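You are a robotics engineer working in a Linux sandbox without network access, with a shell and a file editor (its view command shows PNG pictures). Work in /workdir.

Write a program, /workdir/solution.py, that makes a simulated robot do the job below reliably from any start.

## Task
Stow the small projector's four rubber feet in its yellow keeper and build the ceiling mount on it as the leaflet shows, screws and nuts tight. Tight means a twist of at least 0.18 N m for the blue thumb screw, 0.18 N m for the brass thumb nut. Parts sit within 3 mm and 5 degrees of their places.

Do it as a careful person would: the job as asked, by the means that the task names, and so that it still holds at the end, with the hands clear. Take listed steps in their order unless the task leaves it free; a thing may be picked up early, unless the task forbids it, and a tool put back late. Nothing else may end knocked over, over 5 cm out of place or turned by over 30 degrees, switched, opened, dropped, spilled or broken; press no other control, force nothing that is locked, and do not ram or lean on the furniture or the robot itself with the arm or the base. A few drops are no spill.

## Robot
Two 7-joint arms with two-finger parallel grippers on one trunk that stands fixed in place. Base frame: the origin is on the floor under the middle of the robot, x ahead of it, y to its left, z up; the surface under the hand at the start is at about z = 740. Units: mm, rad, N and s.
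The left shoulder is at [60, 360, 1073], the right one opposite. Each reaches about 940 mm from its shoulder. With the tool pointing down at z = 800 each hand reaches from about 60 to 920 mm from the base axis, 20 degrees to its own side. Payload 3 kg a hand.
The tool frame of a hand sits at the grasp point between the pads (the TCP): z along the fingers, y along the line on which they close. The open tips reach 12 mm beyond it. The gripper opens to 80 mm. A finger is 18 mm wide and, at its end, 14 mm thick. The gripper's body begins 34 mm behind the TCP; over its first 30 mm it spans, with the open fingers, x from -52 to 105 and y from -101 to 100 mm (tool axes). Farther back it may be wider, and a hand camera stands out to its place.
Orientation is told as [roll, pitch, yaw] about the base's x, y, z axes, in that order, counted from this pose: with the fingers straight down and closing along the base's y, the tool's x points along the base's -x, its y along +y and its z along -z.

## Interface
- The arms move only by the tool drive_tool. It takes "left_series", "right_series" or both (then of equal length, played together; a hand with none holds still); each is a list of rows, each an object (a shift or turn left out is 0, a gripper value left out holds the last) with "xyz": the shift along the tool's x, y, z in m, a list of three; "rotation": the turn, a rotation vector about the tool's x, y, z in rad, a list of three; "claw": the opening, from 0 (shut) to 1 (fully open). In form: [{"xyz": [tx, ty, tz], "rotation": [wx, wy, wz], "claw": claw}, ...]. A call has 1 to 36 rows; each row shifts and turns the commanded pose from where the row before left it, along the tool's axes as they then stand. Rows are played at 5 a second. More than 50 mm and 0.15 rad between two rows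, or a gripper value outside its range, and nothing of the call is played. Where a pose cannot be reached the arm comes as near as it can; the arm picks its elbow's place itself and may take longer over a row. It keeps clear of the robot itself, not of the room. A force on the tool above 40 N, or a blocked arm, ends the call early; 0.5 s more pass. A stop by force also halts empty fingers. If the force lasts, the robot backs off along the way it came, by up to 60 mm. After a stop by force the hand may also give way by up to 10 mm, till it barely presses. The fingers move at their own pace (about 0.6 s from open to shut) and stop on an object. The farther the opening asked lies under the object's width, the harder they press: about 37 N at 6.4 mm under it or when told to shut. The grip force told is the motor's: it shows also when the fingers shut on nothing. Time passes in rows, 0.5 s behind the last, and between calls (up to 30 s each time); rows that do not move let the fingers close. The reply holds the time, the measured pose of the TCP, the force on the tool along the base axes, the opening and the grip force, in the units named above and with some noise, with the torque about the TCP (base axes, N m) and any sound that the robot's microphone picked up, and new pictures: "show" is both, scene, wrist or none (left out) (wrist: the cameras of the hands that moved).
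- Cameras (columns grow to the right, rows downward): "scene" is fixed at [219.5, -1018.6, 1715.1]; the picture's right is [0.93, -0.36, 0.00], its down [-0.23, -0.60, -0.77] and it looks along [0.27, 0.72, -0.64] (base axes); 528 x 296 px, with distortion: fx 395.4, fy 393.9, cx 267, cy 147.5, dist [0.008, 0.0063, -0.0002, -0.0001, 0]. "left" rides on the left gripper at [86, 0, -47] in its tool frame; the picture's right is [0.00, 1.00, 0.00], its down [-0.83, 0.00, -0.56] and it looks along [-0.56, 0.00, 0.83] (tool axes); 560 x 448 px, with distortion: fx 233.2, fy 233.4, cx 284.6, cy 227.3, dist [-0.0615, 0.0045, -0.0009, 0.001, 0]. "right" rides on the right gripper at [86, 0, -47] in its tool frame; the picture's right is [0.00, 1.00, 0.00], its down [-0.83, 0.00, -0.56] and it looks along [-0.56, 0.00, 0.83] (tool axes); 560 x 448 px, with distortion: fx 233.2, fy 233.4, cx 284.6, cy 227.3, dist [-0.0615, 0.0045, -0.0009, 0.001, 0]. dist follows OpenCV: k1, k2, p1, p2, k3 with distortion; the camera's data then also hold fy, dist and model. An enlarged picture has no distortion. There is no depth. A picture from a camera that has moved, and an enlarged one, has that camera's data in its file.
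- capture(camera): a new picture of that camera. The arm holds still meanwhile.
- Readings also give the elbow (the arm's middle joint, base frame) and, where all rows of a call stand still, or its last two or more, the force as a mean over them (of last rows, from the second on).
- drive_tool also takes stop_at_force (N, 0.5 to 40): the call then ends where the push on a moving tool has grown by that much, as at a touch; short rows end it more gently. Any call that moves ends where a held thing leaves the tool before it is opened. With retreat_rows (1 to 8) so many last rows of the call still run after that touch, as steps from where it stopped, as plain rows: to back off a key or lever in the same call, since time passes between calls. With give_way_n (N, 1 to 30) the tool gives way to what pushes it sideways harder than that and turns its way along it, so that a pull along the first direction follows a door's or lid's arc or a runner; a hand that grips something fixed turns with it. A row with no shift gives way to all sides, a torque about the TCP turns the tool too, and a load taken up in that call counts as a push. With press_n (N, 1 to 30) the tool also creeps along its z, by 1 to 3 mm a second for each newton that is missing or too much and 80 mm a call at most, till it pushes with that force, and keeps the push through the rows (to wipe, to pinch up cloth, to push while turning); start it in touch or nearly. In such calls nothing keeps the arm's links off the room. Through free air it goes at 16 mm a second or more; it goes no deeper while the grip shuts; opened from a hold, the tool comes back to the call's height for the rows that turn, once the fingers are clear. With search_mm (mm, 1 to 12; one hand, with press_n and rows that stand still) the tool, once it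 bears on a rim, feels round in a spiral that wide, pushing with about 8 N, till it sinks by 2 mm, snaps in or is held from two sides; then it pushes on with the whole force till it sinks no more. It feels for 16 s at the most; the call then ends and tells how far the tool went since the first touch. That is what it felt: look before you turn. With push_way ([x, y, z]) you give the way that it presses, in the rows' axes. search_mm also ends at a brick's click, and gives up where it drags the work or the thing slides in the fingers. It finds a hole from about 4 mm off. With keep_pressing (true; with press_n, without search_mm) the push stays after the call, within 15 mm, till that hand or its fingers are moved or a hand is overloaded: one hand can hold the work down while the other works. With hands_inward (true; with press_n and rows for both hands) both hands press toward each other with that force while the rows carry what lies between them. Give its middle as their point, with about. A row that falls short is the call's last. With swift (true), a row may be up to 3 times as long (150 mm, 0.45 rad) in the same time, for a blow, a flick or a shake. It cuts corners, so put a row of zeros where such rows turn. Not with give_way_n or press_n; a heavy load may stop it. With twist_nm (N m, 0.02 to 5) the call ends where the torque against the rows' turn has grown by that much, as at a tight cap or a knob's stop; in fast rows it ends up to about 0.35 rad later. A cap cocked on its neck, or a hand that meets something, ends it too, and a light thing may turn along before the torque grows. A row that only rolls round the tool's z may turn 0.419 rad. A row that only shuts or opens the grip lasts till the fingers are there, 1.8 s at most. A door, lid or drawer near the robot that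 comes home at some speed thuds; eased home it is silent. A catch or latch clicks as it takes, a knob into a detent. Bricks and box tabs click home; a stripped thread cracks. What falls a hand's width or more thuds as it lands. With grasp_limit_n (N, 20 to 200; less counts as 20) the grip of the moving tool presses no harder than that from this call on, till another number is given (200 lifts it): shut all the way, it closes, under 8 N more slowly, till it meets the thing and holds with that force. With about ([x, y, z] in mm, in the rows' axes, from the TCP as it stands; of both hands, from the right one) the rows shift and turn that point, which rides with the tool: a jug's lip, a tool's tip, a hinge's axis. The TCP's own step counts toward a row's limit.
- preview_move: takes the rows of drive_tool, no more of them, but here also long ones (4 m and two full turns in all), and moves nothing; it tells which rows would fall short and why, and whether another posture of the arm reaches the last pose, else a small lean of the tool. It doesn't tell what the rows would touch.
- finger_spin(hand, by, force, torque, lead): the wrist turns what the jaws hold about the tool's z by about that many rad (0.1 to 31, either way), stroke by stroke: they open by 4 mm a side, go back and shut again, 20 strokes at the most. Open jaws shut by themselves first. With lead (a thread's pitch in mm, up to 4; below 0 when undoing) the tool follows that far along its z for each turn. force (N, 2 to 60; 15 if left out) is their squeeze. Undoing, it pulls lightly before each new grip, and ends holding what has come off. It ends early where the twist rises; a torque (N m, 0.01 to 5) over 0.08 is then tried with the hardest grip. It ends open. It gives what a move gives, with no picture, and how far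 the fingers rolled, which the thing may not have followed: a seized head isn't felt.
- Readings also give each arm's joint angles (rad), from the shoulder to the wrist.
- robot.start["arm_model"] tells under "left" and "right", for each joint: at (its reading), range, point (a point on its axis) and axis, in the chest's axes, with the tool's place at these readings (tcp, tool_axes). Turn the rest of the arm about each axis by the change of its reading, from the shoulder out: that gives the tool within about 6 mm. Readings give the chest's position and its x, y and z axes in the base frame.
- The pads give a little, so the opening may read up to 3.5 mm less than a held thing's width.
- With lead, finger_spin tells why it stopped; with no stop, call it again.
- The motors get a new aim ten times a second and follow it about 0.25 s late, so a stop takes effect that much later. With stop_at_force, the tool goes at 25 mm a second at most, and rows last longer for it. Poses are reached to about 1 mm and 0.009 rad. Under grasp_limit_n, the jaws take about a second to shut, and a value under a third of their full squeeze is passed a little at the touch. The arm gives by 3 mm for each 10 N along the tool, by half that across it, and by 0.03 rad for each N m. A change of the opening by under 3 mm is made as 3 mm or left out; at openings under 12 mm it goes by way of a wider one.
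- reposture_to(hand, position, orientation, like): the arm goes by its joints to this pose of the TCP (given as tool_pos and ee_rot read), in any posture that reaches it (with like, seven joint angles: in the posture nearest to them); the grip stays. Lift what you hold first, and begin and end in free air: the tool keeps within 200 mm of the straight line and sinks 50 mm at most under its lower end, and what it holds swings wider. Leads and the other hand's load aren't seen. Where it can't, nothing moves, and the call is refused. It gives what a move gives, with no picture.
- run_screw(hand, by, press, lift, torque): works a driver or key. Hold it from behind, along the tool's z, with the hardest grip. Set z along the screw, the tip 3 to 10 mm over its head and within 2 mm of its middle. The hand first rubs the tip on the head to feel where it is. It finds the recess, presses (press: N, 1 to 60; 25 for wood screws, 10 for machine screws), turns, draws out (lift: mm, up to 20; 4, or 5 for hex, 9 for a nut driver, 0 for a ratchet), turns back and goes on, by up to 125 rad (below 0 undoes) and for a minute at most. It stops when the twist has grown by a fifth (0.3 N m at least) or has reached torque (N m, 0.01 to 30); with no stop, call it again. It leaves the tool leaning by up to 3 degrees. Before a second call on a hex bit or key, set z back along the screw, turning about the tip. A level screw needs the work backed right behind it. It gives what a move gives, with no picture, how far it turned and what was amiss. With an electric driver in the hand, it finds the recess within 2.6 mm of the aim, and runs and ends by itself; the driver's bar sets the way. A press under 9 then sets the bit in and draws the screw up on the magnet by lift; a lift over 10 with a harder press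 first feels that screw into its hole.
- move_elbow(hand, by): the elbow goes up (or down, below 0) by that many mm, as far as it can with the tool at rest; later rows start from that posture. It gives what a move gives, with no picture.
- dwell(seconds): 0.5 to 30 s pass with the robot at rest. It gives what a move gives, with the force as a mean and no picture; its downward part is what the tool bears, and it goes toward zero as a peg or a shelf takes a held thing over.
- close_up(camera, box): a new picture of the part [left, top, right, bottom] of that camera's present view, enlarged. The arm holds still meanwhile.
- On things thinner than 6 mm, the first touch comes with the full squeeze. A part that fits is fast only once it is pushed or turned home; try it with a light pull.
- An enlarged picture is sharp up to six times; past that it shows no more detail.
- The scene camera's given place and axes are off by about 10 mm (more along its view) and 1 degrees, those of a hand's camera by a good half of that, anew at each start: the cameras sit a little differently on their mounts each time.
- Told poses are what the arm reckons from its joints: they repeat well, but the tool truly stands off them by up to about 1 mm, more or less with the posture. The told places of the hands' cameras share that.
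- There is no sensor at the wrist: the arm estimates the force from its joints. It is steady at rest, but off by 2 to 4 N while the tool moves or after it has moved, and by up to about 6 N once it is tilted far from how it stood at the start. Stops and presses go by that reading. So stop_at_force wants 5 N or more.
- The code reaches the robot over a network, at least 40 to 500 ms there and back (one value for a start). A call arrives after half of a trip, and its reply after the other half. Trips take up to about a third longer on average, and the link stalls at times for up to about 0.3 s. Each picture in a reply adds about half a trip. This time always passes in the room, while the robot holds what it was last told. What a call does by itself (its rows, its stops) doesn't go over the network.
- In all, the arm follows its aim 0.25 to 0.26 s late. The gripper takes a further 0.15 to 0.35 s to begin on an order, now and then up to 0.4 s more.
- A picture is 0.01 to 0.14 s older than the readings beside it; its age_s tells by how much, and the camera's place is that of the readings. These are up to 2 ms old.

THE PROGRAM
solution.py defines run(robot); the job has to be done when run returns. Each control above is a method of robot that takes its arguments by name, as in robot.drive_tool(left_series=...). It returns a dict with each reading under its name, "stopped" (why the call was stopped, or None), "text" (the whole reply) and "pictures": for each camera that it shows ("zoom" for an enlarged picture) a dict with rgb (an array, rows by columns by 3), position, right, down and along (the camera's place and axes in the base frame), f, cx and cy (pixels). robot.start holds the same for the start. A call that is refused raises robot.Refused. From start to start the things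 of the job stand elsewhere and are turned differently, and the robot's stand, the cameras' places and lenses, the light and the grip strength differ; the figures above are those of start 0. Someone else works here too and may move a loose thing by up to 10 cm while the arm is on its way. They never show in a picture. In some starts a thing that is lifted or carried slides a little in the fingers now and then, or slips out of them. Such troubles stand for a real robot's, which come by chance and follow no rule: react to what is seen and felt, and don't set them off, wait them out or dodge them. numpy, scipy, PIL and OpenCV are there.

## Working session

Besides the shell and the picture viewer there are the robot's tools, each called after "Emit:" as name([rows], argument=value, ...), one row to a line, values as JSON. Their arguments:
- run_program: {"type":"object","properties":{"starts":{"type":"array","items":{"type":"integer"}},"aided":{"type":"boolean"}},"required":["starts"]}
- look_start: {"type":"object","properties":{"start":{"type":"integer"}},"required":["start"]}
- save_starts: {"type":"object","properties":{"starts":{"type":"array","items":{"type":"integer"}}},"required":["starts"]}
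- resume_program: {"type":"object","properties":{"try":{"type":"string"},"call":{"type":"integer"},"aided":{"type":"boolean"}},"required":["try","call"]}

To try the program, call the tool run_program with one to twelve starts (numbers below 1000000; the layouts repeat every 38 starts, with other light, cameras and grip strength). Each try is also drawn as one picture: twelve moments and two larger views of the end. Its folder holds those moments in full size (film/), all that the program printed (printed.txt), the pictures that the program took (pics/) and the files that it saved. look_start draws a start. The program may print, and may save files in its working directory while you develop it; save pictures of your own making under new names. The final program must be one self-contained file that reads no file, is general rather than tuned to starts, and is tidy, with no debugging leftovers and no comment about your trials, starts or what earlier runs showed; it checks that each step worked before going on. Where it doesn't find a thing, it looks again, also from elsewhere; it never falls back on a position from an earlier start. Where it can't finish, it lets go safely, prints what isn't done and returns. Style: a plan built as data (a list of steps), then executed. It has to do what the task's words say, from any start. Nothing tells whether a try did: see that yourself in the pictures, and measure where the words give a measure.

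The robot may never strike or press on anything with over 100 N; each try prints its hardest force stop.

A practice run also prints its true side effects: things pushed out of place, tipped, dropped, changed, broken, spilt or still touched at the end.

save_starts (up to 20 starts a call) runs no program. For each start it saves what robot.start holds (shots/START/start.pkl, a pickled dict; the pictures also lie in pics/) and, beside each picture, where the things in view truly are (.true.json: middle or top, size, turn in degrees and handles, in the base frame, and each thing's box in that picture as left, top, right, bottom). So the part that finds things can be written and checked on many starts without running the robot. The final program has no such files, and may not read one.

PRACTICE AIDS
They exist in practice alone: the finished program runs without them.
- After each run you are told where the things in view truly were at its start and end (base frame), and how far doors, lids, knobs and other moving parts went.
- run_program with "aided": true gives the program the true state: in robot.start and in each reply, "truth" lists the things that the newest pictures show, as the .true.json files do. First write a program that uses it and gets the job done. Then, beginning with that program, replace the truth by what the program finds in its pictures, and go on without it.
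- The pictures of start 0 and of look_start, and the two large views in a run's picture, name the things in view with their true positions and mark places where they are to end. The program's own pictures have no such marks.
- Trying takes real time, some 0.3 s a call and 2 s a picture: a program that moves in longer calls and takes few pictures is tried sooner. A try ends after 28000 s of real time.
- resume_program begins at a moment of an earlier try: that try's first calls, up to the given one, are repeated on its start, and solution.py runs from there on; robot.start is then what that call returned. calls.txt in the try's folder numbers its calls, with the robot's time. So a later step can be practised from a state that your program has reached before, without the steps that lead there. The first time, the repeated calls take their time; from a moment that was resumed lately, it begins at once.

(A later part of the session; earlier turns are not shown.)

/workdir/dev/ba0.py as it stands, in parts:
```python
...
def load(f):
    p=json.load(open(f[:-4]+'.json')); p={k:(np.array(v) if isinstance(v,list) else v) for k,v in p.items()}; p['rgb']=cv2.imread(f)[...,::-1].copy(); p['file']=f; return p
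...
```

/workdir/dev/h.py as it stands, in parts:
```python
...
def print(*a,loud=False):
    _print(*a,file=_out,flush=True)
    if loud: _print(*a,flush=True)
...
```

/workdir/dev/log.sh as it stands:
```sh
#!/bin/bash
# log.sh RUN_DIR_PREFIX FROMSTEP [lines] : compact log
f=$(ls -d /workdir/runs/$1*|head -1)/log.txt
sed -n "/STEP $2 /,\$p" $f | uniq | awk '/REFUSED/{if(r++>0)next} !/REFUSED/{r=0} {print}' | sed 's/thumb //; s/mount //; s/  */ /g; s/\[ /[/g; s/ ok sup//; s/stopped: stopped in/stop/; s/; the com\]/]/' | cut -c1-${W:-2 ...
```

Emit:
run_program(starts=[16,38,39,42,49,59,62,69])

```text
start 16: the program ran to its end; ended at 1908 s after 1575 calls; force stops 0; side effects: none; picture: runs/045_start16/film.png
truly, at the start (base frame, mm): small projector middle [456.0, 114.0, 787.0], turned 178.0 degrees; rubber foot middle [558.0, 172.0, 838.0], turned 178.0 degrees; rubber foot middle [553.0, 28.0, 838.0], turned 178.0 degrees; rubber foot middle [358.0, 179.0, 838.0], turned 178.0 degrees; rubber foot middle [353.0, 35.0, 838.0], turned 178.0 degrees; white spacer middle [759.0, 153.0, 749.0], turned -144.0 degrees; white spacer middle [395.0, -42.0, 749.0], turned 107.0 degrees; white spacer middle [590.0, -113.0, 757.0], turned -10.0 degrees; white spacer middle [720.0, 165.0, 749.0], turned 80.0 degrees; mount arm middle [583.0, 508.0, 754.0], turned 62.0 degrees; mount arm middle [611.0, 374.0, 764.0], turned -89.0 degrees; mount disc middle [792.0, -226.0, 764.0], turned 178.0 degrees; drop post middle [827.0, 252.0, 775.0], turned 56.0 degrees; red locking pin middle [535.0, -187.0, 764.0], turned -84.0 degrees; blue thumb screw middle [575.0, -284.0, 753.0], turned -105.0 degrees; blue thumb screw middle [724.0, -98.0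, 753.0], turned -25.0 degrees
truly, at the end (base frame, mm): small projector middle [455.0, 112.0, 787.0], turned 177.0 degrees; rubber foot middle [512.0, 182.0, 831.0], turned -153.0 degrees; rubber foot middle [477.0, 183.0, 831.0], turned -138.0 degrees; rubber foot middle [405.0, 186.0, 831.0], turned -171.0 degrees; rubber foot middle [441.0, 184.0, 831.0], turned -153.0 degrees; white spacer middle [558.0, 168.0, 838.0], turned -162.0 degrees; white spacer middle [551.0, 25.0, 838.0], turned 98.0 degrees; white spacer middle [351.0, 34.0, 838.0], turned 17.0 degrees; white spacer middle [358.0, 178.0, 838.0], turned 132.0 degrees; mount arm middle [533.0, 98.0, 846.0], turned -3.0 degrees; mount arm middle [376.0, 106.0, 846.0], turned 178.0 degrees; mount disc middle [455.0, 101.0, 872.0], turned -2.0 degrees; drop post middle [455.0, 100.0, 895.0], turned 178.0 degrees; red locking pin middle [456.0, 112.0, 878.0], turned 176.0 degrees; blue thumb screw middle [558.0, 169.0, 846.0], turned -88.0 degrees; blue thumb screw middle [358.0, 178.0, 846.0], turned 145.0 degrees
DONE t 1908 cpu 83 | 13:spacer was not between jaws as planned | 18:right arm finds no clear path | 26:thumb screw does not get tight | 34:drop post is not seen where it should be (4 events)

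start 38: the program ran to its end; ended at 1853 s after 1449 calls; force stops 0; side effects: cm pin is still touched; picture: runs/045_start38/film.png
truly, at the start (base frame, mm): small projector middle [672.0, 15.0, 787.0], turned -179.0 degrees; rubber foot middle [772.0, 78.0, 838.0], turned -179.0 degrees; rubber foot middle [773.0, -66.0, 838.0], turned -179.0 degrees; rubber foot middle [572.0, 75.0, 838.0], turned -179.0 degrees; rubber foot middle [573.0, -69.0, 838.0], turned -179.0 degrees; white spacer middle [596.0, -439.0, 749.0], turned -167.0 degrees; white spacer middle [614.0, -403.0, 749.0], turned -74.0 degrees; white spacer middle [580.0, -153.0, 749.0], turned 43.0 degrees; white spacer middle [472.0, 47.0, 749.0], turned 77.0 degrees; mount arm middle [633.0, 389.0, 752.0], turned 80.0 degrees; mount arm middle [621.0, 210.0, 758.0], turned -83.0 degrees; mount disc middle [771.0, -322.0, 764.0], turned 5.0 degrees; drop post middle [794.0, 316.0, 784.0], turned -68.0 degrees; red locking pin middle [551.0, -337.0, 764.0], turned -90.0 degrees; blue thumb screw middle [478.0, -122.0, 753.0], turned -24.0 degrees; blue thumb screw middle [457.0, -67.0, 753.0], turned 94.0 degrees
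truly, at the end (base frame, mm): small projector middle [672.0, 14.0, 787.0], turned 180.0 degrees; rubber foot middle [653.0, 86.0, 831.0], turned -166.0 degrees; rubber foot middle [618.0, 86.0, 831.0], turned 167.0 degrees; rubber foot middle [726.0, 86.0, 831.0], turned -151.0 degrees; rubber foot middle [689.0, 86.0, 831.0], turned -135.0 degrees; white spacer middle [572.0, -69.0, 838.0], turned -115.0 degrees; white spacer middle [572.0, 75.0, 838.0], turned -46.0 degrees; white spacer middle [772.0, -69.0, 838.0], turned 11.0 degrees; white spacer middle [772.0, 75.0, 838.0], turned -3.0 degrees; mount arm middle [750.0, 4.0, 846.0], turned 0.0 degrees; mount arm middle [595.0, 2.0, 846.0], turned 179.0 degrees; mount disc middle [673.0, 4.0, 872.0], turned 1.0 degrees; drop post middle [673.0, 4.0, 895.0], turned 1.0 degrees; red locking pin middle [362.0, 470.0, 1080.0], turned 85.0 degrees; blue thumb screw middle [772.0, 75.0, 846.0], turned -132.0 degrees; blue thumb screw middle [771.0, -69.0, 846.0], turned 179.0 degrees
ENOUGH at 35 t 1853 cpu 113 | 9:rubber foot does not go home | 35:left arm finds no clear path | 35:left arm finds no clear path | 35:left arm finds no clear path | 35:left arm finds no clear path | 35:left arm finds no clear path | 35:left arm finds no clear path | 35:left arm finds no clear path (13 events)

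start 39: the program ran to its end; ended at 1928 s after 1487 calls; force stops 0; side effects: none; picture: runs/045_start39/film.png
truly, at the start (base frame, mm): small projector middle [627.0, 4.0, 787.0], turned -90.0 degrees; rubber foot middle [565.0, 104.0, 838.0], turned -90.0 degrees; rubber foot middle [709.0, 105.0, 838.0], turned -90.0 degrees; rubber foot middle [566.0, -96.0, 838.0], turned -90.0 degrees; rubber foot middle [710.0, -95.0, 838.0], turned -90.0 degrees; white spacer middle [770.0, -119.0, 749.0], turned -173.0 degrees; white spacer middle [558.0, -157.0, 749.0], turned 108.0 degrees; white spacer middle [475.0, -206.0, 749.0], turned -3.0 degrees; white spacer middle [561.0, -406.0, 749.0], turned -168.0 degrees; mount arm middle [661.0, 326.0, 762.0], turned 103.0 degrees; mount arm middle [625.0, 222.0, 764.0], turned -74.0 degrees; mount disc middle [904.0, -364.0, 764.0], turned 151.0 degrees; drop post middle [861.0, 305.0, 784.0], turned 146.0 degrees; red locking pin middle [601.0, -337.0, 764.0], turned -90.0 degrees; blue thumb screw middle [735.0, -426.0, 753.0], turned -21.0 degrees; blue thumb screw middle [510.0, -367.0, 753.0], turned 147.0 degrees
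truly, at the end (base frame, mm): small projector middle [615.0, 31.0, 787.0], turned -98.0 degrees; rubber foot middle [547.0, 59.0, 831.0], turned -68.0 degrees; rubber foot middle [551.0, 95.0, 831.0], turned -83.0 degrees; rubber foot middle [537.0, -13.0, 831.0], turned -129.0 degrees; rubber foot middle [541.0, 23.0, 831.0], turned -113.0 degrees; white spacer middle [568.0, 138.0, 838.0], turned -4.0 degrees; white spacer middle [541.0, -59.0, 838.0], turned 37.0 degrees; white spacer middle [683.0, -79.0, 838.0], turned -128.0 degrees; mount arm middle [636.0, 107.0, 846.0], turned 83.0 degrees; mount arm middle [615.0, -47.0, 846.0], turned -98.0 degrees; mount disc middle [626.0, 30.0, 872.0], turned -98.0 degrees; drop post middle [627.0, 30.0, 895.0], turned 82.0 degrees; red locking pin middle [616.0, 32.0, 878.0], turned -98.0 degrees; blue thumb screw middle [683.0, -80.0, 846.0], turned -132.0 degrees; blue thumb screw middle [541.0, -60.0, 846.0], turned -140.0 degrees; blue thumb screw middle [711.0, 118.0, 846.0], turned 7.0 degrees
ENOUGH at 7 t 1928 cpu 130 | 9:rubber foot does not go home | 9:rubber foot does not go home | 26:thumb screw could not be turned | 36:rubber foot has left its place | 7:no way is found to make room | 7:no way is found to make room | 7:no way is found to make room | 7:no way is found to make room (15 events)

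start 42: the program ran to its end; ended at 2091 s after 1276 calls; force stops 0; side effects: none; picture: runs/045_start42/film.png
truly, at the start (base frame, mm): small projector middle [655.0, 113.0, 787.0], turned -178.0 degrees; rubber foot middle [753.0, 177.0, 838.0], turned -178.0 degrees; rubber foot middle [758.0, 33.0, 838.0], turned -178.0 degrees; rubber foot middle [553.0, 171.0, 838.0], turned -178.0 degrees; rubber foot middle [558.0, 27.0, 838.0], turned -178.0 degrees; white spacer middle [479.0, -303.0, 749.0], turned -162.0 degrees; white spacer middle [726.0, -134.0, 749.0], turned 156.0 degrees; white spacer middle [536.0, -173.0, 757.0], turned 31.0 degrees; white spacer middle [395.0, 5.0, 749.0], turned 86.0 degrees; mount arm middle [560.0, 390.0, 764.0], turned 119.0 degrees; mount arm middle [595.0, 327.0, 764.0], turned -61.0 degrees; mount disc middle [872.0, -248.0, 764.0], turned 75.0 degrees; drop post middle [794.0, 465.0, 784.0], turned 26.0 degrees; red locking pin middle [547.0, -206.0, 764.0], turned -95.0 degrees; blue thumb screw middle [634.0, -337.0, 753.0], turned -33.0 degrees; blue thumb screw middle [474.0, -13.0, 753.0], turned -54.0 degrees
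truly, at the end (base frame, mm): small projector middle [655.0, 111.0, 787.0], turned -178.0 degrees; rubber foot middle [706.0, 186.0, 831.0], turned -163.0 degrees; rubber foot middle [599.0, 181.0, 831.0], turned -148.0 degrees; rubber foot middle [670.0, 184.0, 831.0], turned -148.0 degrees; rubber foot middle [634.0, 182.0, 831.0], turned -133.0 degrees; white spacer middle [758.0, 32.0, 838.0], turned -127.0 degrees; white spacer middle [559.0, 25.0, 838.0], turned 172.0 degrees; white spacer middle [552.0, 169.0, 838.0], turned 46.0 degrees; white spacer middle [753.0, 175.0, 838.0], turned 144.0 degrees; mount arm middle [577.0, 99.0, 846.0], turned -177.0 degrees; mount arm middle [734.0, 103.0, 846.0], turned 2.0 degrees; mount disc middle [656.0, 101.0, 872.0], turned 1.0 degrees; drop post middle [655.0, 101.0, 895.0], turned 0.0 degrees; red locking pin middle [656.0, 112.0, 878.0], turned -180.0 degrees; blue thumb screw middle [553.0, 169.0, 846.0], turned 134.0 degrees; blue thumb screw middle [758.0, 32.0, 846.0], turned -127.0 degrees
DONE t 2091 cpu 79 |  (0 events)

start 49: the program ran to its end; ended at 1977 s after 1375 calls; force stops 1, the hardest at 43 N; side effects: none; picture: runs/045_start49/film.png
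truly, at the start (base frame, mm): small projector middle [726.0, 89.0, 787.0], turned -16.0 degrees; rubber foot middle [613.0, 58.0, 838.0], turned -16.0 degrees; rubber foot middle [652.0, 196.0, 838.0], turned -16.0 degrees; rubber foot middle [805.0, 2.0, 838.0], turned -16.0 degrees; rubber foot middle [845.0, 141.0, 838.0], turned -16.0 degrees; white spacer middle [573.0, -154.0, 757.0], turned 48.0 degrees; white spacer middle [843.0, -274.0, 749.0], turned -17.0 degrees; white spacer middle [442.0, -158.0, 749.0], turned -79.0 degrees; white spacer middle [771.0, -328.0, 749.0], turned 87.0 degrees; mount arm middle [601.0, 433.0, 753.0], turned -61.0 degrees; mount arm middle [649.0, 298.0, 764.0], turned -94.0 degrees; mount disc middle [820.0, -170.0, 764.0], turned -90.0 degrees; drop post middle [827.0, 402.0, 760.0], turned -179.0 degrees; red locking pin middle [601.0, -237.0, 764.0], turned -90.0 degrees; blue thumb screw middle [517.0, -18.0, 753.0], turned -167.0 degrees; blue thumb screw middle [677.0, -331.0, 753.0], turned 64.0 degrees
truly, at the end (base frame, mm): small projector middle [669.0, 70.0, 787.0], turned -15.0 degrees; rubber foot middle [633.0, 6.0, 831.0], turned -1.0 degrees; rubber foot middle [598.0, 15.0, 831.0], turned -1.0 degrees; rubber foot middle [703.0, -13.0, 831.0], turned 29.0 degrees; rubber foot middle [667.0, -3.0, 831.0], turned -15.0 degrees; white spacer middle [787.0, 124.0, 838.0], turned 39.0 degrees; white spacer middle [593.0, 176.0, 838.0], turned 30.0 degrees; white spacer middle [555.0, 37.0, 838.0], turned -104.0 degrees; white spacer middle [749.0, -15.0, 838.0], turned 93.0 degrees; mount arm middle [594.0, 101.0, 846.0], turned 165.0 degrees; mount arm middle [747.0, 61.0, 846.0], turned -15.0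 degrees; mount disc middle [671.0, 82.0, 872.0], turned -15.0 degrees; drop post middle [672.0, 82.0, 895.0], turned 165.0 degrees; red locking pin middle [669.0, 71.0, 878.0], turned -15.0 degrees; blue thumb screw middle [594.0, 176.0, 846.0], turned 20.0 degrees; blue thumb screw middle [749.0, -15.0, 846.0], turned -89.0 degrees
DONE t 1977 cpu 77 | pull | 9:rubber foot does not go home | 17:thumb screw is not seen where it should be (3 events)

start 59: the program ran to its end; ended at 2109 s after 1750 calls; force stops 0; side effects: none; picture: runs/045_start59/film.png
truly, at the start (base frame, mm): small projector middle [698.0, 83.0, 787.0], turned 94.0 degrees; rubber foot middle [765.0, -13.0, 838.0], turned 94.0 degrees; rubber foot middle [622.0, -22.0, 838.0], turned 94.0 degrees; rubber foot middle [752.0, 187.0, 838.0], turned 94.0 degrees; rubber foot middle [609.0, 178.0, 838.0], turned 94.0 degrees; white spacer middle [402.0, -57.0, 749.0], turned -107.0 degrees; white spacer middle [463.0, 83.0, 749.0], turned -107.0 degrees; white spacer middle [538.0, -44.0, 749.0], turned -26.0 degrees; white spacer middle [427.0, -251.0, 749.0], turned 176.0 degrees; mount arm middle [564.0, 379.0, 764.0], turned 116.0 degrees; mount arm middle [595.0, 314.0, 764.0], turned -64.0 degrees; mount disc middle [814.0, -247.0, 764.0], turned -91.0 degrees; drop post middle [795.0, 442.0, 784.0], turned -48.0 degrees; red locking pin middle [551.0, -237.0, 764.0], turned -90.0 degrees; blue thumb screw middle [523.0, 87.0, 753.0], turned 37.0 degrees; blue thumb screw middle [475.0, -306.0, 753.0], turned -56.0 degrees
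truly, at the end (base frame, mm): small projector middle [658.0, 125.0, 787.0], turned 107.0 degrees; rubber foot middle [710.0, 198.0, 831.0], turned 152.0 degrees; rubber foot middle [721.0, 164.0, 831.0], turned 167.0 degrees; rubber foot middle [742.0, 94.0, 831.0], turned 137.0 degrees; rubber foot middle [732.0, 129.0, 831.0], turned 152.0 degrees; white spacer middle [550.0, 196.0, 838.0], turned -73.0 degrees; white spacer middle [747.0, 48.0, 838.0], turned 176.0 degrees; white spacer middle [609.0, 4.0, 838.0], turned -28.0 degrees; white spacer middle [687.0, 238.0, 838.0], turned -143.0 degrees; mount arm middle [625.0, 195.0, 846.0], turned 107.0 degrees; mount arm middle [672.0, 47.0, 846.0], turned -73.0 degrees; mount disc middle [648.0, 121.0, 872.0], turned -72.0 degrees; drop post middle [648.0, 121.0, 895.0], turned -72.0 degrees; red locking pin middle [658.0, 125.0, 878.0], turned 110.0 degrees; blue thumb screw middle [550.0, 196.0, 846.0], turned 7.0 degrees; blue thumb screw middle [609.0, 5.0, 846.0], turned -74.0 degrees
DONE t 2109 cpu 81 | pull | 22:mount arm does not lie flat on its spacer | 32:thumb nut does not get tight | 32:thumb nut could not be turned | 32:thumb nut does not get tight | 33:thumb nut does not get tight | 35:no clear way in (7 events)

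start 62: the program ran to its end; ended at 1952 s after 1376 calls; force stops 0; side effects: none; picture: runs/045_start62/film.png
truly, at the start (base frame, mm): small projector middle [585.0, 167.0, 787.0], turned 92.0 degrees; rubber foot middle [650.0, 70.0, 838.0], turned 92.0 degrees; rubber foot middle [506.0, 64.0, 838.0], turned 92.0 degrees; rubber foot middle [642.0, 270.0, 838.0], turned 92.0 degrees; rubber foot middle [498.0, 264.0, 838.0], turned 92.0 degrees; white spacer middle [664.0, -228.0, 749.0], turned -42.0 degrees; white spacer middle [682.0, -16.0, 748.0], turned -98.0 degrees; white spacer middle [746.0, 105.0, 749.0], turned -32.0 degrees; mount arm middle [576.0, 528.0, 757.0], turned -136.0 degrees; mount arm middle [543.0, 363.0, 758.0], turned 93.0 degrees; mount disc middle [850.0, -149.0, 764.0], turned 146.0 degrees; drop post middle [773.0, 322.0, 784.0], turned 115.0 degrees; red locking pin middle [547.0, -132.0, 764.0], turned -92.0 degrees; blue thumb screw middle [796.0, 235.0, 753.0], turned 158.0 degrees; blue thumb screw middle [803.0, 65.0, 753.0], turned -157.0 degrees; blue thumb screw middle [547.0, -230.0, 753.0], turned 18.0 degrees
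truly, at the end (base frame, mm): small projector middle [579.0, 167.0, 787.0], turned 91.0 degrees; rubber foot middle [651.0, 151.0, 831.0], turned 121.0 degrees; rubber foot middle [649.0, 223.0, 831.0], turned 136.0 degrees; rubber foot middle [652.0, 115.0, 831.0], turned 106.0 degrees; rubber foot middle [650.0, 187.0, 831.0], turned 121.0 degrees; white spacer middle [643.0, 67.0, 838.0], turned 177.0 degrees; white spacer middle [498.0, 65.0, 838.0], turned 49.0 degrees; white spacer middle [638.0, 268.0, 838.0], turned 88.0 degrees; mount arm middle [566.0, 244.0, 846.0], turned 92.0 degrees; mount arm middle [570.0, 88.0, 846.0], turned -89.0 degrees; mount disc middle [569.0, 166.0, 872.0], turned -89.0 degrees; drop post middle [569.0, 166.0, 895.0], turned 90.0 degrees; red locking pin middle [580.0, 166.0, 878.0], turned 90.0 degrees; blue thumb screw middle [498.0, 65.0, 846.0], turned -99.0 degrees; blue thumb screw middle [642.0, 68.0, 846.0], turned 9.0 degrees; blue thumb screw middle [494.0, 265.0, 846.0], turned -9.0 degrees
DONE t 1952 cpu 73 | 18:thumb screw is not seen where it should be | 35:left arm was stopped: it fell short | 35:left arm was stopped: it fell short (3 events)

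start 69: the program ran to its end; ended at 1869 s after 1353 calls; force stops 0; side effects: none; picture: runs/045_start69/film.png
truly, at the start (base frame, mm): small projector middle [687.0, -22.0, 787.0], turned -87.0 degrees; rubber foot middle [620.0, 75.0, 838.0], turned -87.0 degrees; rubber foot middle [764.0, 83.0, 838.0], turned -87.0 degrees; rubber foot middle [631.0, -125.0, 838.0], turned -87.0 degrees; rubber foot middle [774.0, -117.0, 838.0], turned -87.0 degrees; white spacer middle [533.0, 13.0, 749.0], turned -53.0 degrees; white spacer middle [807.0, -247.0, 749.0], turned 32.0 degrees; white spacer middle [501.0, -152.0, 749.0], turned -164.0 degrees; white spacer middle [730.0, -424.0, 749.0], turned -172.0 degrees; mount arm middle [599.0, 275.0, 764.0], turned 71.0 degrees; mount arm middle [552.0, 199.0, 762.0], turned -110.0 degrees; mount disc middle [925.0, -359.0, 764.0], turned 105.0 degrees; drop post middle [759.0, 174.0, 784.0], turned -87.0 degrees; red locking pin middle [601.0, -337.0, 764.0], turned -90.0 degrees; blue thumb screw middle [664.0, -441.0, 753.0], turned -50.0 degrees; blue thumb screw middle [770.0, -199.0, 753.0], turned -149.0 degrees
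truly, at the end (base frame, mm): small projector middle [681.0, -28.0, 787.0], turned -90.0 degrees; rubber foot middle [609.0, 27.0, 831.0], turned -61.0 degrees; rubber foot middle [610.0, -81.0, 831.0], turned -151.0 degrees; rubber foot middle [610.0, -10.0, 831.0], turned -105.0 degrees; rubber foot middle [610.0, -46.0, 831.0], turned -108.0 degrees; white spacer middle [765.0, 71.0, 838.0], turned -98.0 degrees; white spacer middle [620.0, -127.0, 838.0], turned 48.0 degrees; white spacer middle [621.0, 73.0, 838.0], turned -140.0 degrees; white spacer middle [763.0, -129.0, 838.0], turned -158.0 degrees; mount arm middle [693.0, 50.0, 846.0], turned 90.0 degrees; mount arm middle [691.0, -106.0, 846.0], turned -91.0 degrees; mount disc middle [693.0, -28.0, 872.0], turned 89.0 degrees; drop post middle [693.0, -27.0, 895.0], turned 89.0 degrees; red locking pin middle [682.0, -27.0, 878.0], turned -90.0 degrees; blue thumb screw middle [619.0, -128.0, 846.0], turned -120.0 degrees; blue thumb screw middle [765.0, 71.0, 846.0], turned -67.0 degrees
DONE t 1869 cpu 77 | 25:thumb screw could not be turned | 34:drop post is not seen where it should be (2 events)
```

```bash
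cd /workdir; W=190 bash dev/log.sh 045_start38 35 30; echo ------; W=190 bash dev/log.sh 045_start39 36 40
```

```text
STEP 35 place the locking pin through the post
 sits False out -347.30 aside 170.54 angle 90.4
 transfer locking pin left [553. -335. 764.] -> [673. 22. 878.] final lean [44, 44] w 16.0 cpu 94
 fit#218 sight locking pin 0.10/0.55 n 270 d [-2.57 -2.28 0.25] rot 1.0
 gap 16.3 grip 41.2
 fit#219 measure_hold locking pin 0.66 n 322 d [-0.21 0.08 0.62] rot 0.6
 REFUSED after 1334 reposture_to was refused: it found no way there; nothing moved left [1.28 1.23 -0.4 1.04 -0.58 0.57 -1.42] -> [1.26 0.79 -0.29 1.1 -0.55 0.87 -1.71]
 SETBACK sb2 call 1334: the left arm finds no clear path @ place>travel>follow_path
 transfer locking pin left [549. -338. 795.] -> [673. 22. 878.] final lean [44, 44] w 16.0 cpu 95
 REFUSED after 1335 reposture_to was refused: it found no way there; nothing moved left [1.28 1.23 -0.4 1.04 -0.58 0.57 -1.42] -> [1.26 0.79 -0.29 1.1 -0.55 0.87 -1.71]
 SETBACK sb3 call 1335: the left arm finds no clear path @ place>travel>follow_path
 transfer locking pin left [549. -338. 795.] -> [673. 22. 878.] final lean [44, 44] w 16.0 cpu 96
 REFUSED after 1336 reposture_to was refused: it found no way there; nothing moved left [1.28 1.23 -0.4 1.04 -0.58 0.57 -1.42] -> [1.26 0.79 -0.29 1.1 -0.55 0.87 -1.71]
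 SETBACK sb4 call 1336: the left arm finds no clear path @ place>travel>follow_path
 transfer locking pin left [549. -338. 795.] -> [673. 22. 878.] final lean [44, 44] w 16.0 cpu 96
 REFUSED after 1337 reposture_to was refused: it found no way there; nothing moved left [1.28 1.23 -0.4 1.04 -0.58 0.57 -1.42] -> [1.26 0.79 -0.29 1.1 -0.55 0.87 -1.71]
 SETBACK sb5 call 1337: the left arm finds no clear path @ place>travel>follow_path
 transfer locking pin left [549. -338. 795.] -> [673. 22. 878.] final lean [44, 44] w 16.0 cpu 98
 REFUSED after 1338 reposture_to was refused: it found no way there; nothing moved left [1.28 1.23 -0.4 1.04 -0.58 0.57 -1.42] -> [1.26 0.79 -0.29 1.1 -0.55 0.87 -1.71]
 SETBACK sb6 call 1338: the left arm finds no clear path @ place>travel>follow_path
 transfer locking pin left [549. -338. 795.] -> [673. 22. 878.] final lean [44, 44] w 16.0 cpu 99
 REFUSED after 1339 reposture_to was refused: it found no way there; nothing moved left [1.28 1.23 -0.4 1.04 -0.58 0.57 -1.42] -> [1.26 0.79 -0.29 1.1 -0.55 0.87 -1.71]
 SETBACK sb7 call 1339: the left arm finds no clear path @ place>travel>follow_path
 transfer locking pin left [549. -338. 795.] -> [673. 22. 878.] final lean [44, 44] w 16.0 cpu 100
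 REFUSED after 1340 reposture_to was refused: it found no way there; nothing moved left [1.28 1.23 -0.4 1.04 -0.58 0.57 -1.42] -> [1.26 0.79 -0.29 1.1 -0.55 0.87 -1.71]
 SETBACK sb8 call 1340: the left arm finds no clear path @ place>travel>follow_path
 transfer locking pin left [549. -338. 795.] -> [673. 22. 878.] final lean [44, 44] w 16.0 cpu 101
 REFUSED after 1341 reposture_to was refused: it found no way there; nothing moved left [1.28 1.23 -0.4 1.04 -0.58 0.57 -1.42] -> [1.26 0.79 -0.29 1.1 -0.55 0.87 -1.71]
 SETBACK sb9 call 1341: the left arm finds no clear path @ place>travel>follow_path
 transfer locking pin left [549. -338. 795.] -> [673. 22. 878.] final lean [44, 44] w 16.0 cpu 103
------
STEP 36 inspect 
 fit#232 inspect projector 0.66 n 1052 d [-0.07 0.88 -0.03] rot 0.2
 fit#233 inspect rubber foot 0.64/0.67 n 235 d [-1.25 -2.62 0.82] rot 1.3
 sits False out 0.82 aside 2.90 angle 1.3
 SETBACK sb4 call 1402: the rubber foot has left its place @ inspect
 fit#234 locate_projector projector 0.70 n 840 d [-0.06 -0.07 -0.15] rot 0.2
 projector moved by 0.7
 find#13 rubber foot x1 4v 11s 0.46(566,-26,838 12°) 0.35(583,129,833 78°)
 find#14 rubber foot x1 4v 9s 0.78(541,21,830 6°) 0.33(559,-4,821 89°)
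STEP 6 place rubber foot 3 in the keeper
 sits True out 1.24 aside 2.72 angle 7.0
 fit#235 confirm rubber foot 0.80 n 179 d [0.03 0.19 -0.87] rot 2.1
 sits True out 0.37 aside 2.52 angle 6.8
STEP 7 press rubber foot 3 in the keeper
 SETBACK sb5 call 1453: no way is found to make room @ press>way_out>make_room>drag
 SETBACK sb6 call 1453: no way is found to make room @ press>way_out>make_room>drag
 SETBACK sb7 call 1453: no way is found to make room @ press>way_out>make_room>drag
 SETBACK sb8 call 1453: no way is found to make room @ press>way_out>make_room>drag
 SETBACK sb9 call 1453: no way is found to make room @ press>way_out>make_room>drag
 SETBACK sb10 call 1453: no way is found to make room @ press>way_out>make_room>drag
 SETBACK sb11 call 1453: no way is found to make room @ press>way_out>make_room>drag
 SETBACK sb12 call 1453: no way is found to make room @ press>way_out>make_room>drag
 SETBACK sb13 call 1453: no way is found to make room @ press>way_out>make_room>drag
 SETBACK sb14 call 1453: no way is found to make room @ press>way_out>make_room>drag
 SETBACK sb15 call 1453: no way is found to make room @ press>way_out>make_room>drag
ENOUGH at 7 t 1928 cpu 130 | 9:rubber foot does not go home | 9:rubber foot does not go home | 26:screw could not be turned | 36:rubber foot has left its place | 7:no way is found to make ro
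```

```bash
cd /workdir && cat src/d_arm.py src/f_scene.py; python - <<'EOF'
import pickle
s=pickle.load(open('/workdir/shots/0/start.pkl','rb'))
for j in s['arm_model']['left'].items(): print(j)
EOF
```

```text
# -------------------------------------------------------------------------------------------- kinematics

def spin(axis, angle, v):
    c, s = np.cos(angle)[..., None], np.sin(angle)[..., None]
    return v * c + np.cross(axis, v) * s + axis * (v @ axis)[..., None] * (1 - c)


def angle_about(axis, a, b):
    return np.arctan2(np.cross(a, b) @ axis, dot(a, b) - (a @ axis) * (b @ axis))


def two_turns(first, second, p, q):
    """Both pairs of angles about two square axes that take p to q (second, then first); NaN where none does."""
    a, b = q @ first, p @ second
    rest = dot(p, p) - a * a - b * b
    rest = np.sqrt(np.where(rest >= 0, rest, np.nan)) * np.reshape([1, -1], (2,) + (1,) * rest.ndim)
    middle = a[..., None] * first + b[..., None] * second + rest[..., None] * np.cross(first, second)
    return angle_about(first, middle, q), angle_about(second, p, middle)


class Arm:
    """A seven-joint arm whose first three axes meet in the shoulder and whose fifth and sixth in the wrist."""

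    def __init__(self, model, chest):
        self.zero = np.array(model['at'])
        self.low, self.high = np.array(model['range']).T
        self.points, self.axes = apply(chest, model['point']), unit(model['axis']) @ chest[:3, :3].T
        self.tool_at_zero = chest @ frame(model['tcp'], np.array(model['tool_axes']).T)
        self.shoulder, self.elbow, self.wrist = self.points[[1, 3, 5]]
        self.easy = np.array([0, 0.3, 0, 1.8, 0, 1.1, (self.low[6] + self.high[6]) / 2])

    def links(self, joints):
        """How each link has moved from the model's posture."""
        poses = [np.eye(4)]
        for k, (point, axis) in enumerate(zip(self.points, self.axes)):
            axes = rotation(axis, joints[..., k] - self.zero[k])
            poses.append(poses[-1] @ frame(point - axes @ point, axes))
        return poses[1:]

    def tool(self, joints):
        return self.links(joints)[6] @ self.tool_at_zero

    def balls(self, joints):
        """Spheres round the forearm and the wrist (postures x spheres x 4)."""
        links = self.links(joints)
        groups = [(3, [self.elbow + share * (self.wrist - self.elbow) for share in (0, 0.25, 0.5, 0.75)], 85),
                  (4, [self.wrist + side * self.axes[5] for side in (-80, -40, 0, 40, 80)], 60)]
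        found = [(np.array(points) @ np.swapaxes(links[k][:, :3, :3], 1, 2) + links[k][:, None, :3, 3], radius)
                 for k, points, radius in groups]
        return np.hstack([np.dstack([points, np.full(points.shape[:2], radius)]) for points, radius in found])

    def strain(self, joints):
        """A cost that grows towards the joints' limits and the stretched elbow; infinite beyond them."""
        room = np.minimum(joints - self.low, self.high - joints)
        room[..., 3] = np.minimum(room[..., 3], joints[..., 3] - 0.58)
        cost = (np.maximum(0.45 - room, 0) ** 2 @ [12, 12, 12, 30, 12, 12, 12]
                + (joints - self.easy) ** 2 @ [0.1, 0.05, 0.15, 0.03, 0.12, 0.03, 0.05])
        return np.where((room > 0.06).all(-1), cost, np.inf)

    def postures(self, poses, near=None, pull=0.0):
        """The easiest posture for each tool pose (pull weighs the way from the near one) and its cost."""
        e, s, w = self.axes, self.shoulder, self.wrist
        moves = poses @ inverse(self.tool_at_zero)
        last = np.linspace(self.low[6] + 0.1, self.high[6] - 0.1, np.clip(10000 // (len(poses) + 1), 56, 560)) - self.zero[6]
        shoulder = ((s - moves[:, :3, 3])[:, None] @ moves[:, :3, :3])
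        shoulder = spin(e[6], last, shoulder - self.points[6]) + self.points[6] - w
        upper, fore = s - self.elbow, w - self.elbow
        bend = (upper @ upper + fore @ fore - dot(shoulder, shoulder)) / (2 * np.linalg.norm(upper) * np.linalg.norm(fore))
        fourth = wrap(angle_about(e[3], fore, -upper) + np.pi - np.arccos(np.where(np.abs(bend) < 1, bend, np.nan)))
        fifth, sixth = two_turns(e[4], e[5], shoulder, spin(e[3], -fourth, upper) - fore)
        outer = self.in_range(np.stack(np.broadcast_arrays(fourth, fifth, sixth, last), -1), 3)
        valid = ((outer > self.low[3:]) & (outer < self.high[3:])).all(-1)
        which, outer = np.nonzero(valid)[1], outer[valid]
        seen = []
        for v in e[2], e[1]:
            for k in range(3, 7):
                v = spin(e[k], self.zero[k] - outer[:, k - 3], v)
            seen.append((moves[which, :3, :3] @ v[..., None])[..., 0])
        first, second = two_turns(e[0], e[1], np.broadcast_to(e[2], seen[0].shape), seen[0])
        third = angle_about(e[2], e[1], spin(e[1], -second, spin(e[0], -first, seen[1])))
        inner = self.in_range(np.stack([first, second, third], -1), 0).reshape(-1, 3)
        joints, which = np.c_[inner, np.vstack([outer, outer])], np.r_[which, which]
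        cost = self.strain(joints) + (pull * ((joints - near) ** 2).sum(-1) if pull else 0)
        order = np.argsort(-np.nan_to_num(cost, nan=np.inf, posinf=np.inf))
        best, costs = np.tile(self.easy, (len(poses), 1)), np.full(len(poses), np.inf)
        order = order[np.isfinite(cost[order])]
        best[which[order]], costs[which[order]] = joints[order], cost[order]
        return best, costs

    def posture(self, pose):
        return self.postures(pose[None])[0][0]

    def in_range(self, changes, first):
        span = slice(first, first + changes.shape[-1])
        middle = (self.low[span] + self.high[span]) / 2
        return middle + wrap(self.zero[span] + changes - middle)


# ------------------------------------------------------------------------------------------------- scene

Site = namedtuple('Site', 'pose way depth marks')  # where a thing goes, how it goes in and what has to be seen


class Thing:
    def __init__(self, kind, pose):
        self.kind, self.pose = kind, pose
        self.seat = None  # the seat that it has been put in
        self.remote = False  # whether it has to be fetched before the assembly is in the way
        self.aligned = False  # whether what it clamps there has been centred under it
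        self.fast = False  # whether it has been pressed home or screwed tight there

    @property
    def solids(self):
        return self.kind.shape.solids.moved(self.pose)

    @property
    def middle(self):
        return apply(self.pose, self.kind.middle)

    def is_twin(self, other):
        return np.mean(other.solids.distance(apply(self.pose, self.kind.inner)) < 2) > 0.3

    def gap_to(self, other):
        return other.solids.distance(apply(self.pose, self.kind.balls[:, :3])).min()


class Scene:
    """What is known of the things on the table."""

    def __init__(self, table):
        self.table = table
        self.things = []
        self.free = np.zeros((0, 3))  # points of the table that were seen bare, each with the bare radius round it
        self.outline = rectangle(2000, 2000)  # of the table, anticlockwise
        self.clutter = Solids()  # keeps the hands off what is not part of the job
        self.unknown = Solids()  # keeps the hands off what has not been found yet

    def all(self, kind):
        return [thing for thing in self.things if thing.kind is kind]

    def loose(self, kind=None):
        return [thing for thing in self.things if thing.kind.grips and not thing.seat and kind in (None, thing.kind)]

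    @property
    def projector(self):
        return self.all(PROJECTOR)[0]

    def missing(self, kind):
        return STOCK[kind] - len(self.all(kind))

    def layer(self, height, near=200.0):
        """The room up to some height over the table, from some distance ahead of the robot on."""
        return block((near, -2000, self.table - 60), (2000, 2000, self.table + height))

    def level(self, pose):
        return frame(np.r_[pose[:2, 3], self.table], rotation(Z, heading(pose)))

    def solids(self, *but):
        return sum((thing.solids for thing in self.things if thing not in but), self.layer(0, -200) + self.clutter)

    def over_table(self, points, margin=0.0):
        inside = np.ones(len(points), bool)
        for corner, way in zip(self.outline, unit(np.roll(self.outline, -1, 0) - self.outline)):
            inside &= (points[:, :2] - corner) @ [-way[1], way[0]] > margin
        return inside

    def riders(self):
        """The things that stand on the projector."""
        local = [np.abs(apply(inverse(self.projector.pose), thing.middle) - [0, 0, 140]) for thing in self.things]
        return [thing for thing, place in zip(self.things, local)
                if (place < [130, 105, 60]).all() and thing.kind is not PROJECTOR]

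    def assembly(self):
        """The projector with what has been built onto it, as one model."""
        shape = Shape().include(PROJECTOR.shape)
        for thing in self.things:
            if thing.seat:
                shape.include(thing.kind.shape, inverse(self.projector.pose) @ thing.pose)
        return shape

    def place(self, thing, pose):
        if thing.kind is PROJECTOR:
            for rider in self.riders():
                rider.pose = pose @ inverse(thing.pose) @ rider.pose
        thing.pose = pose

    @contextmanager
    def supposing(self, without, pose=None):
        """For a while, leave out some things and have the projector at another pose."""
        things, poses = self.things, [thing.pose for thing in self.things]
        self.things = [thing for thing in things if thing not in without]
        self.place(self.projector, self.projector.pose if pose is None else pose)
        try:
            yield
        finally:
            self.things = things
            for thing, kept in zip(things, poses):
                thing.pose = kept

    def anchor(self, seat):
        """The thing that is in a seat (the projector for no seat)."""
        return next((thing for thing in self.things if thing.seat is seat), None) if seat else self.projector

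    def site(self, seat):
        """Where a seat is now, going by the things that bear its marks."""
        base = self.projector.pose
        marks = np.array([apply(closest(self.anchor(by).pose @ by.kind.turns @ inverse(by.pose), base)
                                if by and self.anchor(by) else base, point) for by, point in seat.marks])
        planned = apply(base, [point for _, point in seat.marks])
        twist = angle_about(Z, planned[-1] - planned[0], marks[-1] - marks[0]) if len(marks) > 1 else 0.0
        change = frame(marks.mean(0)) @ turn(Z, twist) @ frame(-planned.mean(0)) @ base
        return Site(change @ seat.pose, change[:3, :3] @ seat.way, seat.depth, marks)

    def sits(self, thing, seat):
        """Whether a thing is in a seat; one that is not fast yet may stand out by the tight stretch."""
        site, spare = self.site(seat), 0 if thing.fast else 1.3 * seat.tight
        off = thing.middle - apply(site.pose, thing.kind.middle)
        return (-3 < -off @ site.way < 2.2 + spare + seat.pitch and np.linalg.norm(np.cross(off, site.way)) < (4.0 if spare else 2.8)
                and twist_between(thing.kind, thing.pose, site.pose) < rad(20 if spare else 4.5))

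    def intruders(self, seat):
        """The loose things that are in a seat or on the way into it."""
        site = self.site(seat)
        way_in = carried(frame(-np.outer(np.linspace(0, site.depth + 8, 8), site.way)) @ site.pose, seat.kind.balls)
        return [thing for thing in self.loose() if thing.solids.room(way_in, 2).min() < 2]


('at', [0.03683, 0.01274, 0.07435, 1.98479, -0.00105, 1.14389, 0.11153])
('range', [[-2.86234, 2.86234], [-1.72788, 1.72788], [-2.86234, 2.86234], [0.10472, 3.03687], [-2.86234, 2.86234], [-0.57596, 3.12414], [-3.64774, 2.07694]])
('point', [[60.0, 360.0, 0.0], [60.0, 360.0, 0.0], [64.0, 359.9, 316.0], [146.0, 350.7, 314.9], [527.3, 308.1, 231.1], [527.3, 308.1, 231.1], [614.8, 298.3, 124.1]])
('axis', [[0.0, 0.0, -1.0], [0.0368, 0.9993, 0.0], [-0.0126, 0.0005, -0.9999], [0.1109, 0.9938, -0.0009], [-0.9047, 0.1013, 0.4139], [0.1113, 0.9938, -0.0001], [-0.0001, 0.0001, 1.0]])
('slides', [False, False, False, False, False, False, False])
('tcp', [614.8, 298.3, 24.1])
('tool_axes', [[-1.0, -0.0001, -0.0001], [-0.0001, 1.0, -0.0001], [0.0001, -0.0001, -1.0]])
```

```bash
cd /workdir && grep -h REFUSED runs/04[0-5]_*/log.txt | sed 's/REFUSED after [0-9]* //' | sort | uniq -c | sort -rn | awk '{$2="";$3="";$4="";print}' | sed 's/it found no way there; nothing moved/NOWAY/' | cut -c1-170 | head -50; grep -c REFUSED runs/04[0-5]_*/log.txt | grep -v ':0'
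```

```text
72    NOWAY left [ 1.28 1.23 -0.4 1.04 -0.58 0.57 -1.42] -> [ 1.26 0.79 -0.29 1.1 -0.55 0.87 -1.71]
24    NOWAY left [ 1.28 1.23 -0.4 1.04 -0.58 0.57 -1.42] -> [ 1.28 0.83 -0.4 1.04 -0.58 0.57 -1.42]
9    NOWAY right [ 1.26 0.62 -0.29 1.13 0.12 1.65 1.26] -> [ 1.94 0.69 -0.86 1.57 0.15 1.15 1.65]
9    NOWAY right [ 1.23 0.61 -0.23 1.14 0.08 1.64 1.28] -> [ 1.94 0.69 -0.86 1.57 0.15 1.15 1.65]
8    NOWAY right [ 1.29 0.65 -0.3 1.32 0.14 1.44 1.25] -> [ 1.94 0.69 -0.86 1.57 0.15 1.15 1.65]
8    NOWAY right [ 1.24 0.64 -0.24 1.33 0.1 1.43 1.27] -> [ 1.94 0.69 -0.86 1.57 0.15 1.15 1.65]
8    NOWAY right [ 0.8 -0.05 -0.43 2.04 0. 1.26 1.55] -> [ 1.94 0.69 -0.86 1.57 0.15 1.15 1.65]
8    NOWAY right [ 0.76 -0.05 -0.39 2.04 0.01 1.26 1.56] -> [ 1.94 0.69 -0.86 1.57 0.15 1.15 1.65]
7    NOWAY right [0.12 0.78 0.14 0.97 0.43 1.26 1.34] -> [ 0.82 0.81 0.06 1.29 -0.47 1.38 -0.8 ]
6    NOWAY right [0.12 0.82 0.15 1.13 0.45 1.09 1.25] -> [ 0.82 0.81 0.06 1.29 -0.47 1.38 -0.8 ]
6    NOWAY right [ 1.3 0.7 -0.31 1.38 0.16 1.33 1.24] -> [ 1.94 0.69 -0.86 1.57 0.15 1.15 1.65]
6    NOWAY right [ 1.29 0.7 -0.3 1.38 0.15 1.33 1.25] -> [ 1.94 0.69 -0.86 1.57 0.15 1.15 1.65]
5    NOWAY right [0.7 0.78 0.18 1.26 0.19 1.41 0.79] -> [ 1.94 0.69 -0.86 1.57 0.15 1.15 1.65]
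5    NOWAY right [0.7 0.77 0.18 1.26 0.19 1.4 0.79] -> [ 1.94 0.69 -0.86 1.57 0.15 1.15 1.65]
5    NOWAY right [ 0.01 0.11 -0.09 2.36 0.21 0.9 0.35] -> [-0.31 0.94 0.58 1.45 0.88 1.29 -2.17]
4    NOWAY right [0.12 0.87 0.15 1.17 0.46 1.01 1.21] -> [ 0.82 0.81 0.06 1.29 -0.47 1.38 -0.8 ]
4    NOWAY right [ 1.27 0.6 -0.03 1.33 -1.09 2.03 -1.11] -> [ 1.57 1.27 -0.21 0.92 -0.94 2.07 -0.88]
4    NOWAY right [ 1.19 0.42 0.07 1.54 -1.07 1.86 -0.6 ] -> [ 1.39 0.83 0.14 1.72 -1.44 1.77 -0.58]
4    NOWAY right [ 1.08 0.95 0.08 1.38 -0.67 0.98 -1.05] -> [ 1.08 0.58 0.12 1.25 -0.55 1.41 -1.3 ]
4    NOWAY right [ 1.06 0.59 -0.08 1.24 -0.85 2.06 -1.12] -> [ 1.57 1.27 -0.21 0.92 -0.94 2.07 -0.88]
4    NOWAY right [ 0.97 0.18 0.12 1.9 -1.09 1.76 -0.99] -> [ 1.57 1.27 -0.21 0.92 -0.94 2.07 -0.88]
3    NOWAY right [ 1.27 0.6 -0.03 1.33 -1.09 2.03 -1.11] -> [ 1.6 0.9 -0.22 1.11 -1.09 2.14 -1.07]
3    NOWAY right [ 1.19 0.42 0.07 1.54 -1.07 1.86 -0.6 ] -> [ 1.43 0.44 0.1 1.84 -1.43 1.79 -0.86]
3    NOWAY right [ 1.06 0.59 -0.08 1.24 -0.85 2.06 -1.12] -> [ 1.6 0.9 -0.22 1.11 -1.09 2.14 -1.07]
3    NOWAY right [ 0.92 0.49 0.04 1.64 -0.67 1.5 -0.03] -> [ 1.43 0.59 0.09 1.82 -1.42 1.77 -0.72]
3    NOWAY right [ 0.92 0.41 0.05 1.54 -0.66 1.65 -0.13] -> [ 1.43 0.44 0.1 1.84 -1.43 1.79 -0.86]
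3    NOWAY right [ 0.88 0.53 0.24 1.37 -0.77 1.68 -1.56] -> [ 1.36 0.44 0.18 1.84 -1.46 1.81 -0.85]
3    NOWAY right [ 0.87 0.6 0.23 1.48 -0.78 1.55 -1.45] -> [ 1.38 0.6 0.15 1.82 -1.44 1.79 -0.71]
3    NOWAY right [ 0.8 -0.05 -0.43 2.04 0. 1.26 1.55] -> [ 1.92 0.6 -0.85 1.44 0.08 1.32 1.65]
3    NOWAY right [ 0.76 -0.05 -0.39 2.04 0.01 1.26 1.56] -> [ 1.91 0.6 -0.85 1.44 0.08 1.32 1.65]
3    NOWAY right [ 0.72 0.1 -0.18 1.87 -0.58 1.67 -1.03] -> [ 1.6 0.9 -0.22 1.11 -1.09 2.14 -1.07]
3    NOWAY right [ 0.57 0.11 -0.03 1.86 -0.58 1.69 -1.02] -> [ 1.6 0.9 -0.22 1.11 -1.09 2.14 -1.07]
3    NOWAY right [ 0.55 -0.12 0.07 2.23 -0.76 1.51 -0.96] -> [ 1.36 0.44 0.18 1.84 -1.46 1.81 -0.85]
3    NOWAY right [ 0.34 0.85 0.33 0.8 -0.1 1.47 -1.98] -> [ 1.07 0.72 0.15 1.02 -0.11 1.3 0.16]
3    NOWAY right [ 0.3 0.84 0.32 1.06 -0.1 1.23 -1.99] -> [ 1.07 0.82 0.16 1.07 -0.13 1.15 0.17]
3    NOWAY left [-0.1 0.9 0.24 0.94 0.71 0.94 1.79] -> [ 0.49 0.75 0.16 1.1 -0.03 1.39 0.44]
2    NOWAY right [0.12 0.82 0.15 1.13 0.45 1.09 1.25] -> [ 0.82 0.72 0.07 1.22 -0.46 1.53 -0.86]
2    NOWAY right [0.12 0.78 0.14 0.97 0.43 1.26 1.34] -> [ 0.84 0.69 0.07 1.04 -0.45 1.72 -0.94]
2    NOWAY right [0.12 0.78 0.14 0.97 0.43 1.26 1.34] -> [ 0.82 0.72 0.07 1.22 -0.46 1.53 -0.86]
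2    NOWAY right [-0.18 0.95 0.36 1.01 0.43 1.05 1.66] -> [ 0.28 0.69 0.17 1.41 -0.26 0.79 -0.01]
2    NOWAY right [-0.12 0.9 0.26 0.83 0.49 1.24 1.74] -> [ 0.31 0.67 0.12 1.33 -0.24 0.88 0.04]
2    NOWAY right [-0.12 0.9 0.26 0.83 0.49 1.24 1.74] -> [ 0.3 0.61 0.14 1.31 -0.16 0.94 -0.06]
2    NOWAY right [ 1.27 0.6 -0.03 1.33 -1.09 2.03 -1.11] -> [ 1.6 1.2 -0.25 0.98 -0.92 2.06 -0.9 ]
2    NOWAY right [ 1.27 0.6 -0.03 1.33 -1.09 2.03 -1.11] -> [ 1.6 1.04 -0.23 1.08 -0.99 2.09 -0.96]
2    NOWAY right [ 1.26 0.62 -0.29 1.13 0.12 1.65 1.26] -> [ 1.92 0.6 -0.85 1.44 0.08 1.32 1.65]
2    NOWAY right [ 1.23 0.61 -0.23 1.14 0.08 1.64 1.28] -> [ 1.91 0.6 -0.85 1.44 0.08 1.32 1.65]
2    NOWAY right [ 1.19 0.42 0.07 1.54 -1.07 1.86 -0.6 ] -> [ 1.43 0.59 0.09 1.82 -1.42 1.77 -0.72]
2    NOWAY right [ 1.19 0.42 0.07 1.54 -1.07 1.86 -0.6 ] -> [ 1.34 0.77 0.2 1.76 -1.47 1.81 -0.61]
2    NOWAY right [ 1.06 0.59 -0.08 1.24 -0.85 2.06 -1.12] -> [ 1.6 1.2 -0.25 0.98 -0.92 2.06 -0.9 ]
2    NOWAY right [ 1.06 0.59 -0.08 1.24 -0.85 2.06 -1.12] -> [ 1.6 1.04 -0.23 1.08 -0.99 2.09 -0.96]
runs/040_start13/log.txt:4
runs/041_start23/log.txt:14
runs/043_start33/log.txt:1
runs/043_start34/log.txt:1
runs/043_start36/log.txt:2
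runs/044_start12/log.txt:1
runs/044_start15/log.txt:14
runs/044_start16/log.txt:117
runs/044_start22/log.txt:1
runs/045_start16/log.txt:73
runs/045_start38/log.txt:96
runs/045_start39/log.txt:32
runs/045_start42/log.txt:10
runs/045_start49/log.txt:3
```

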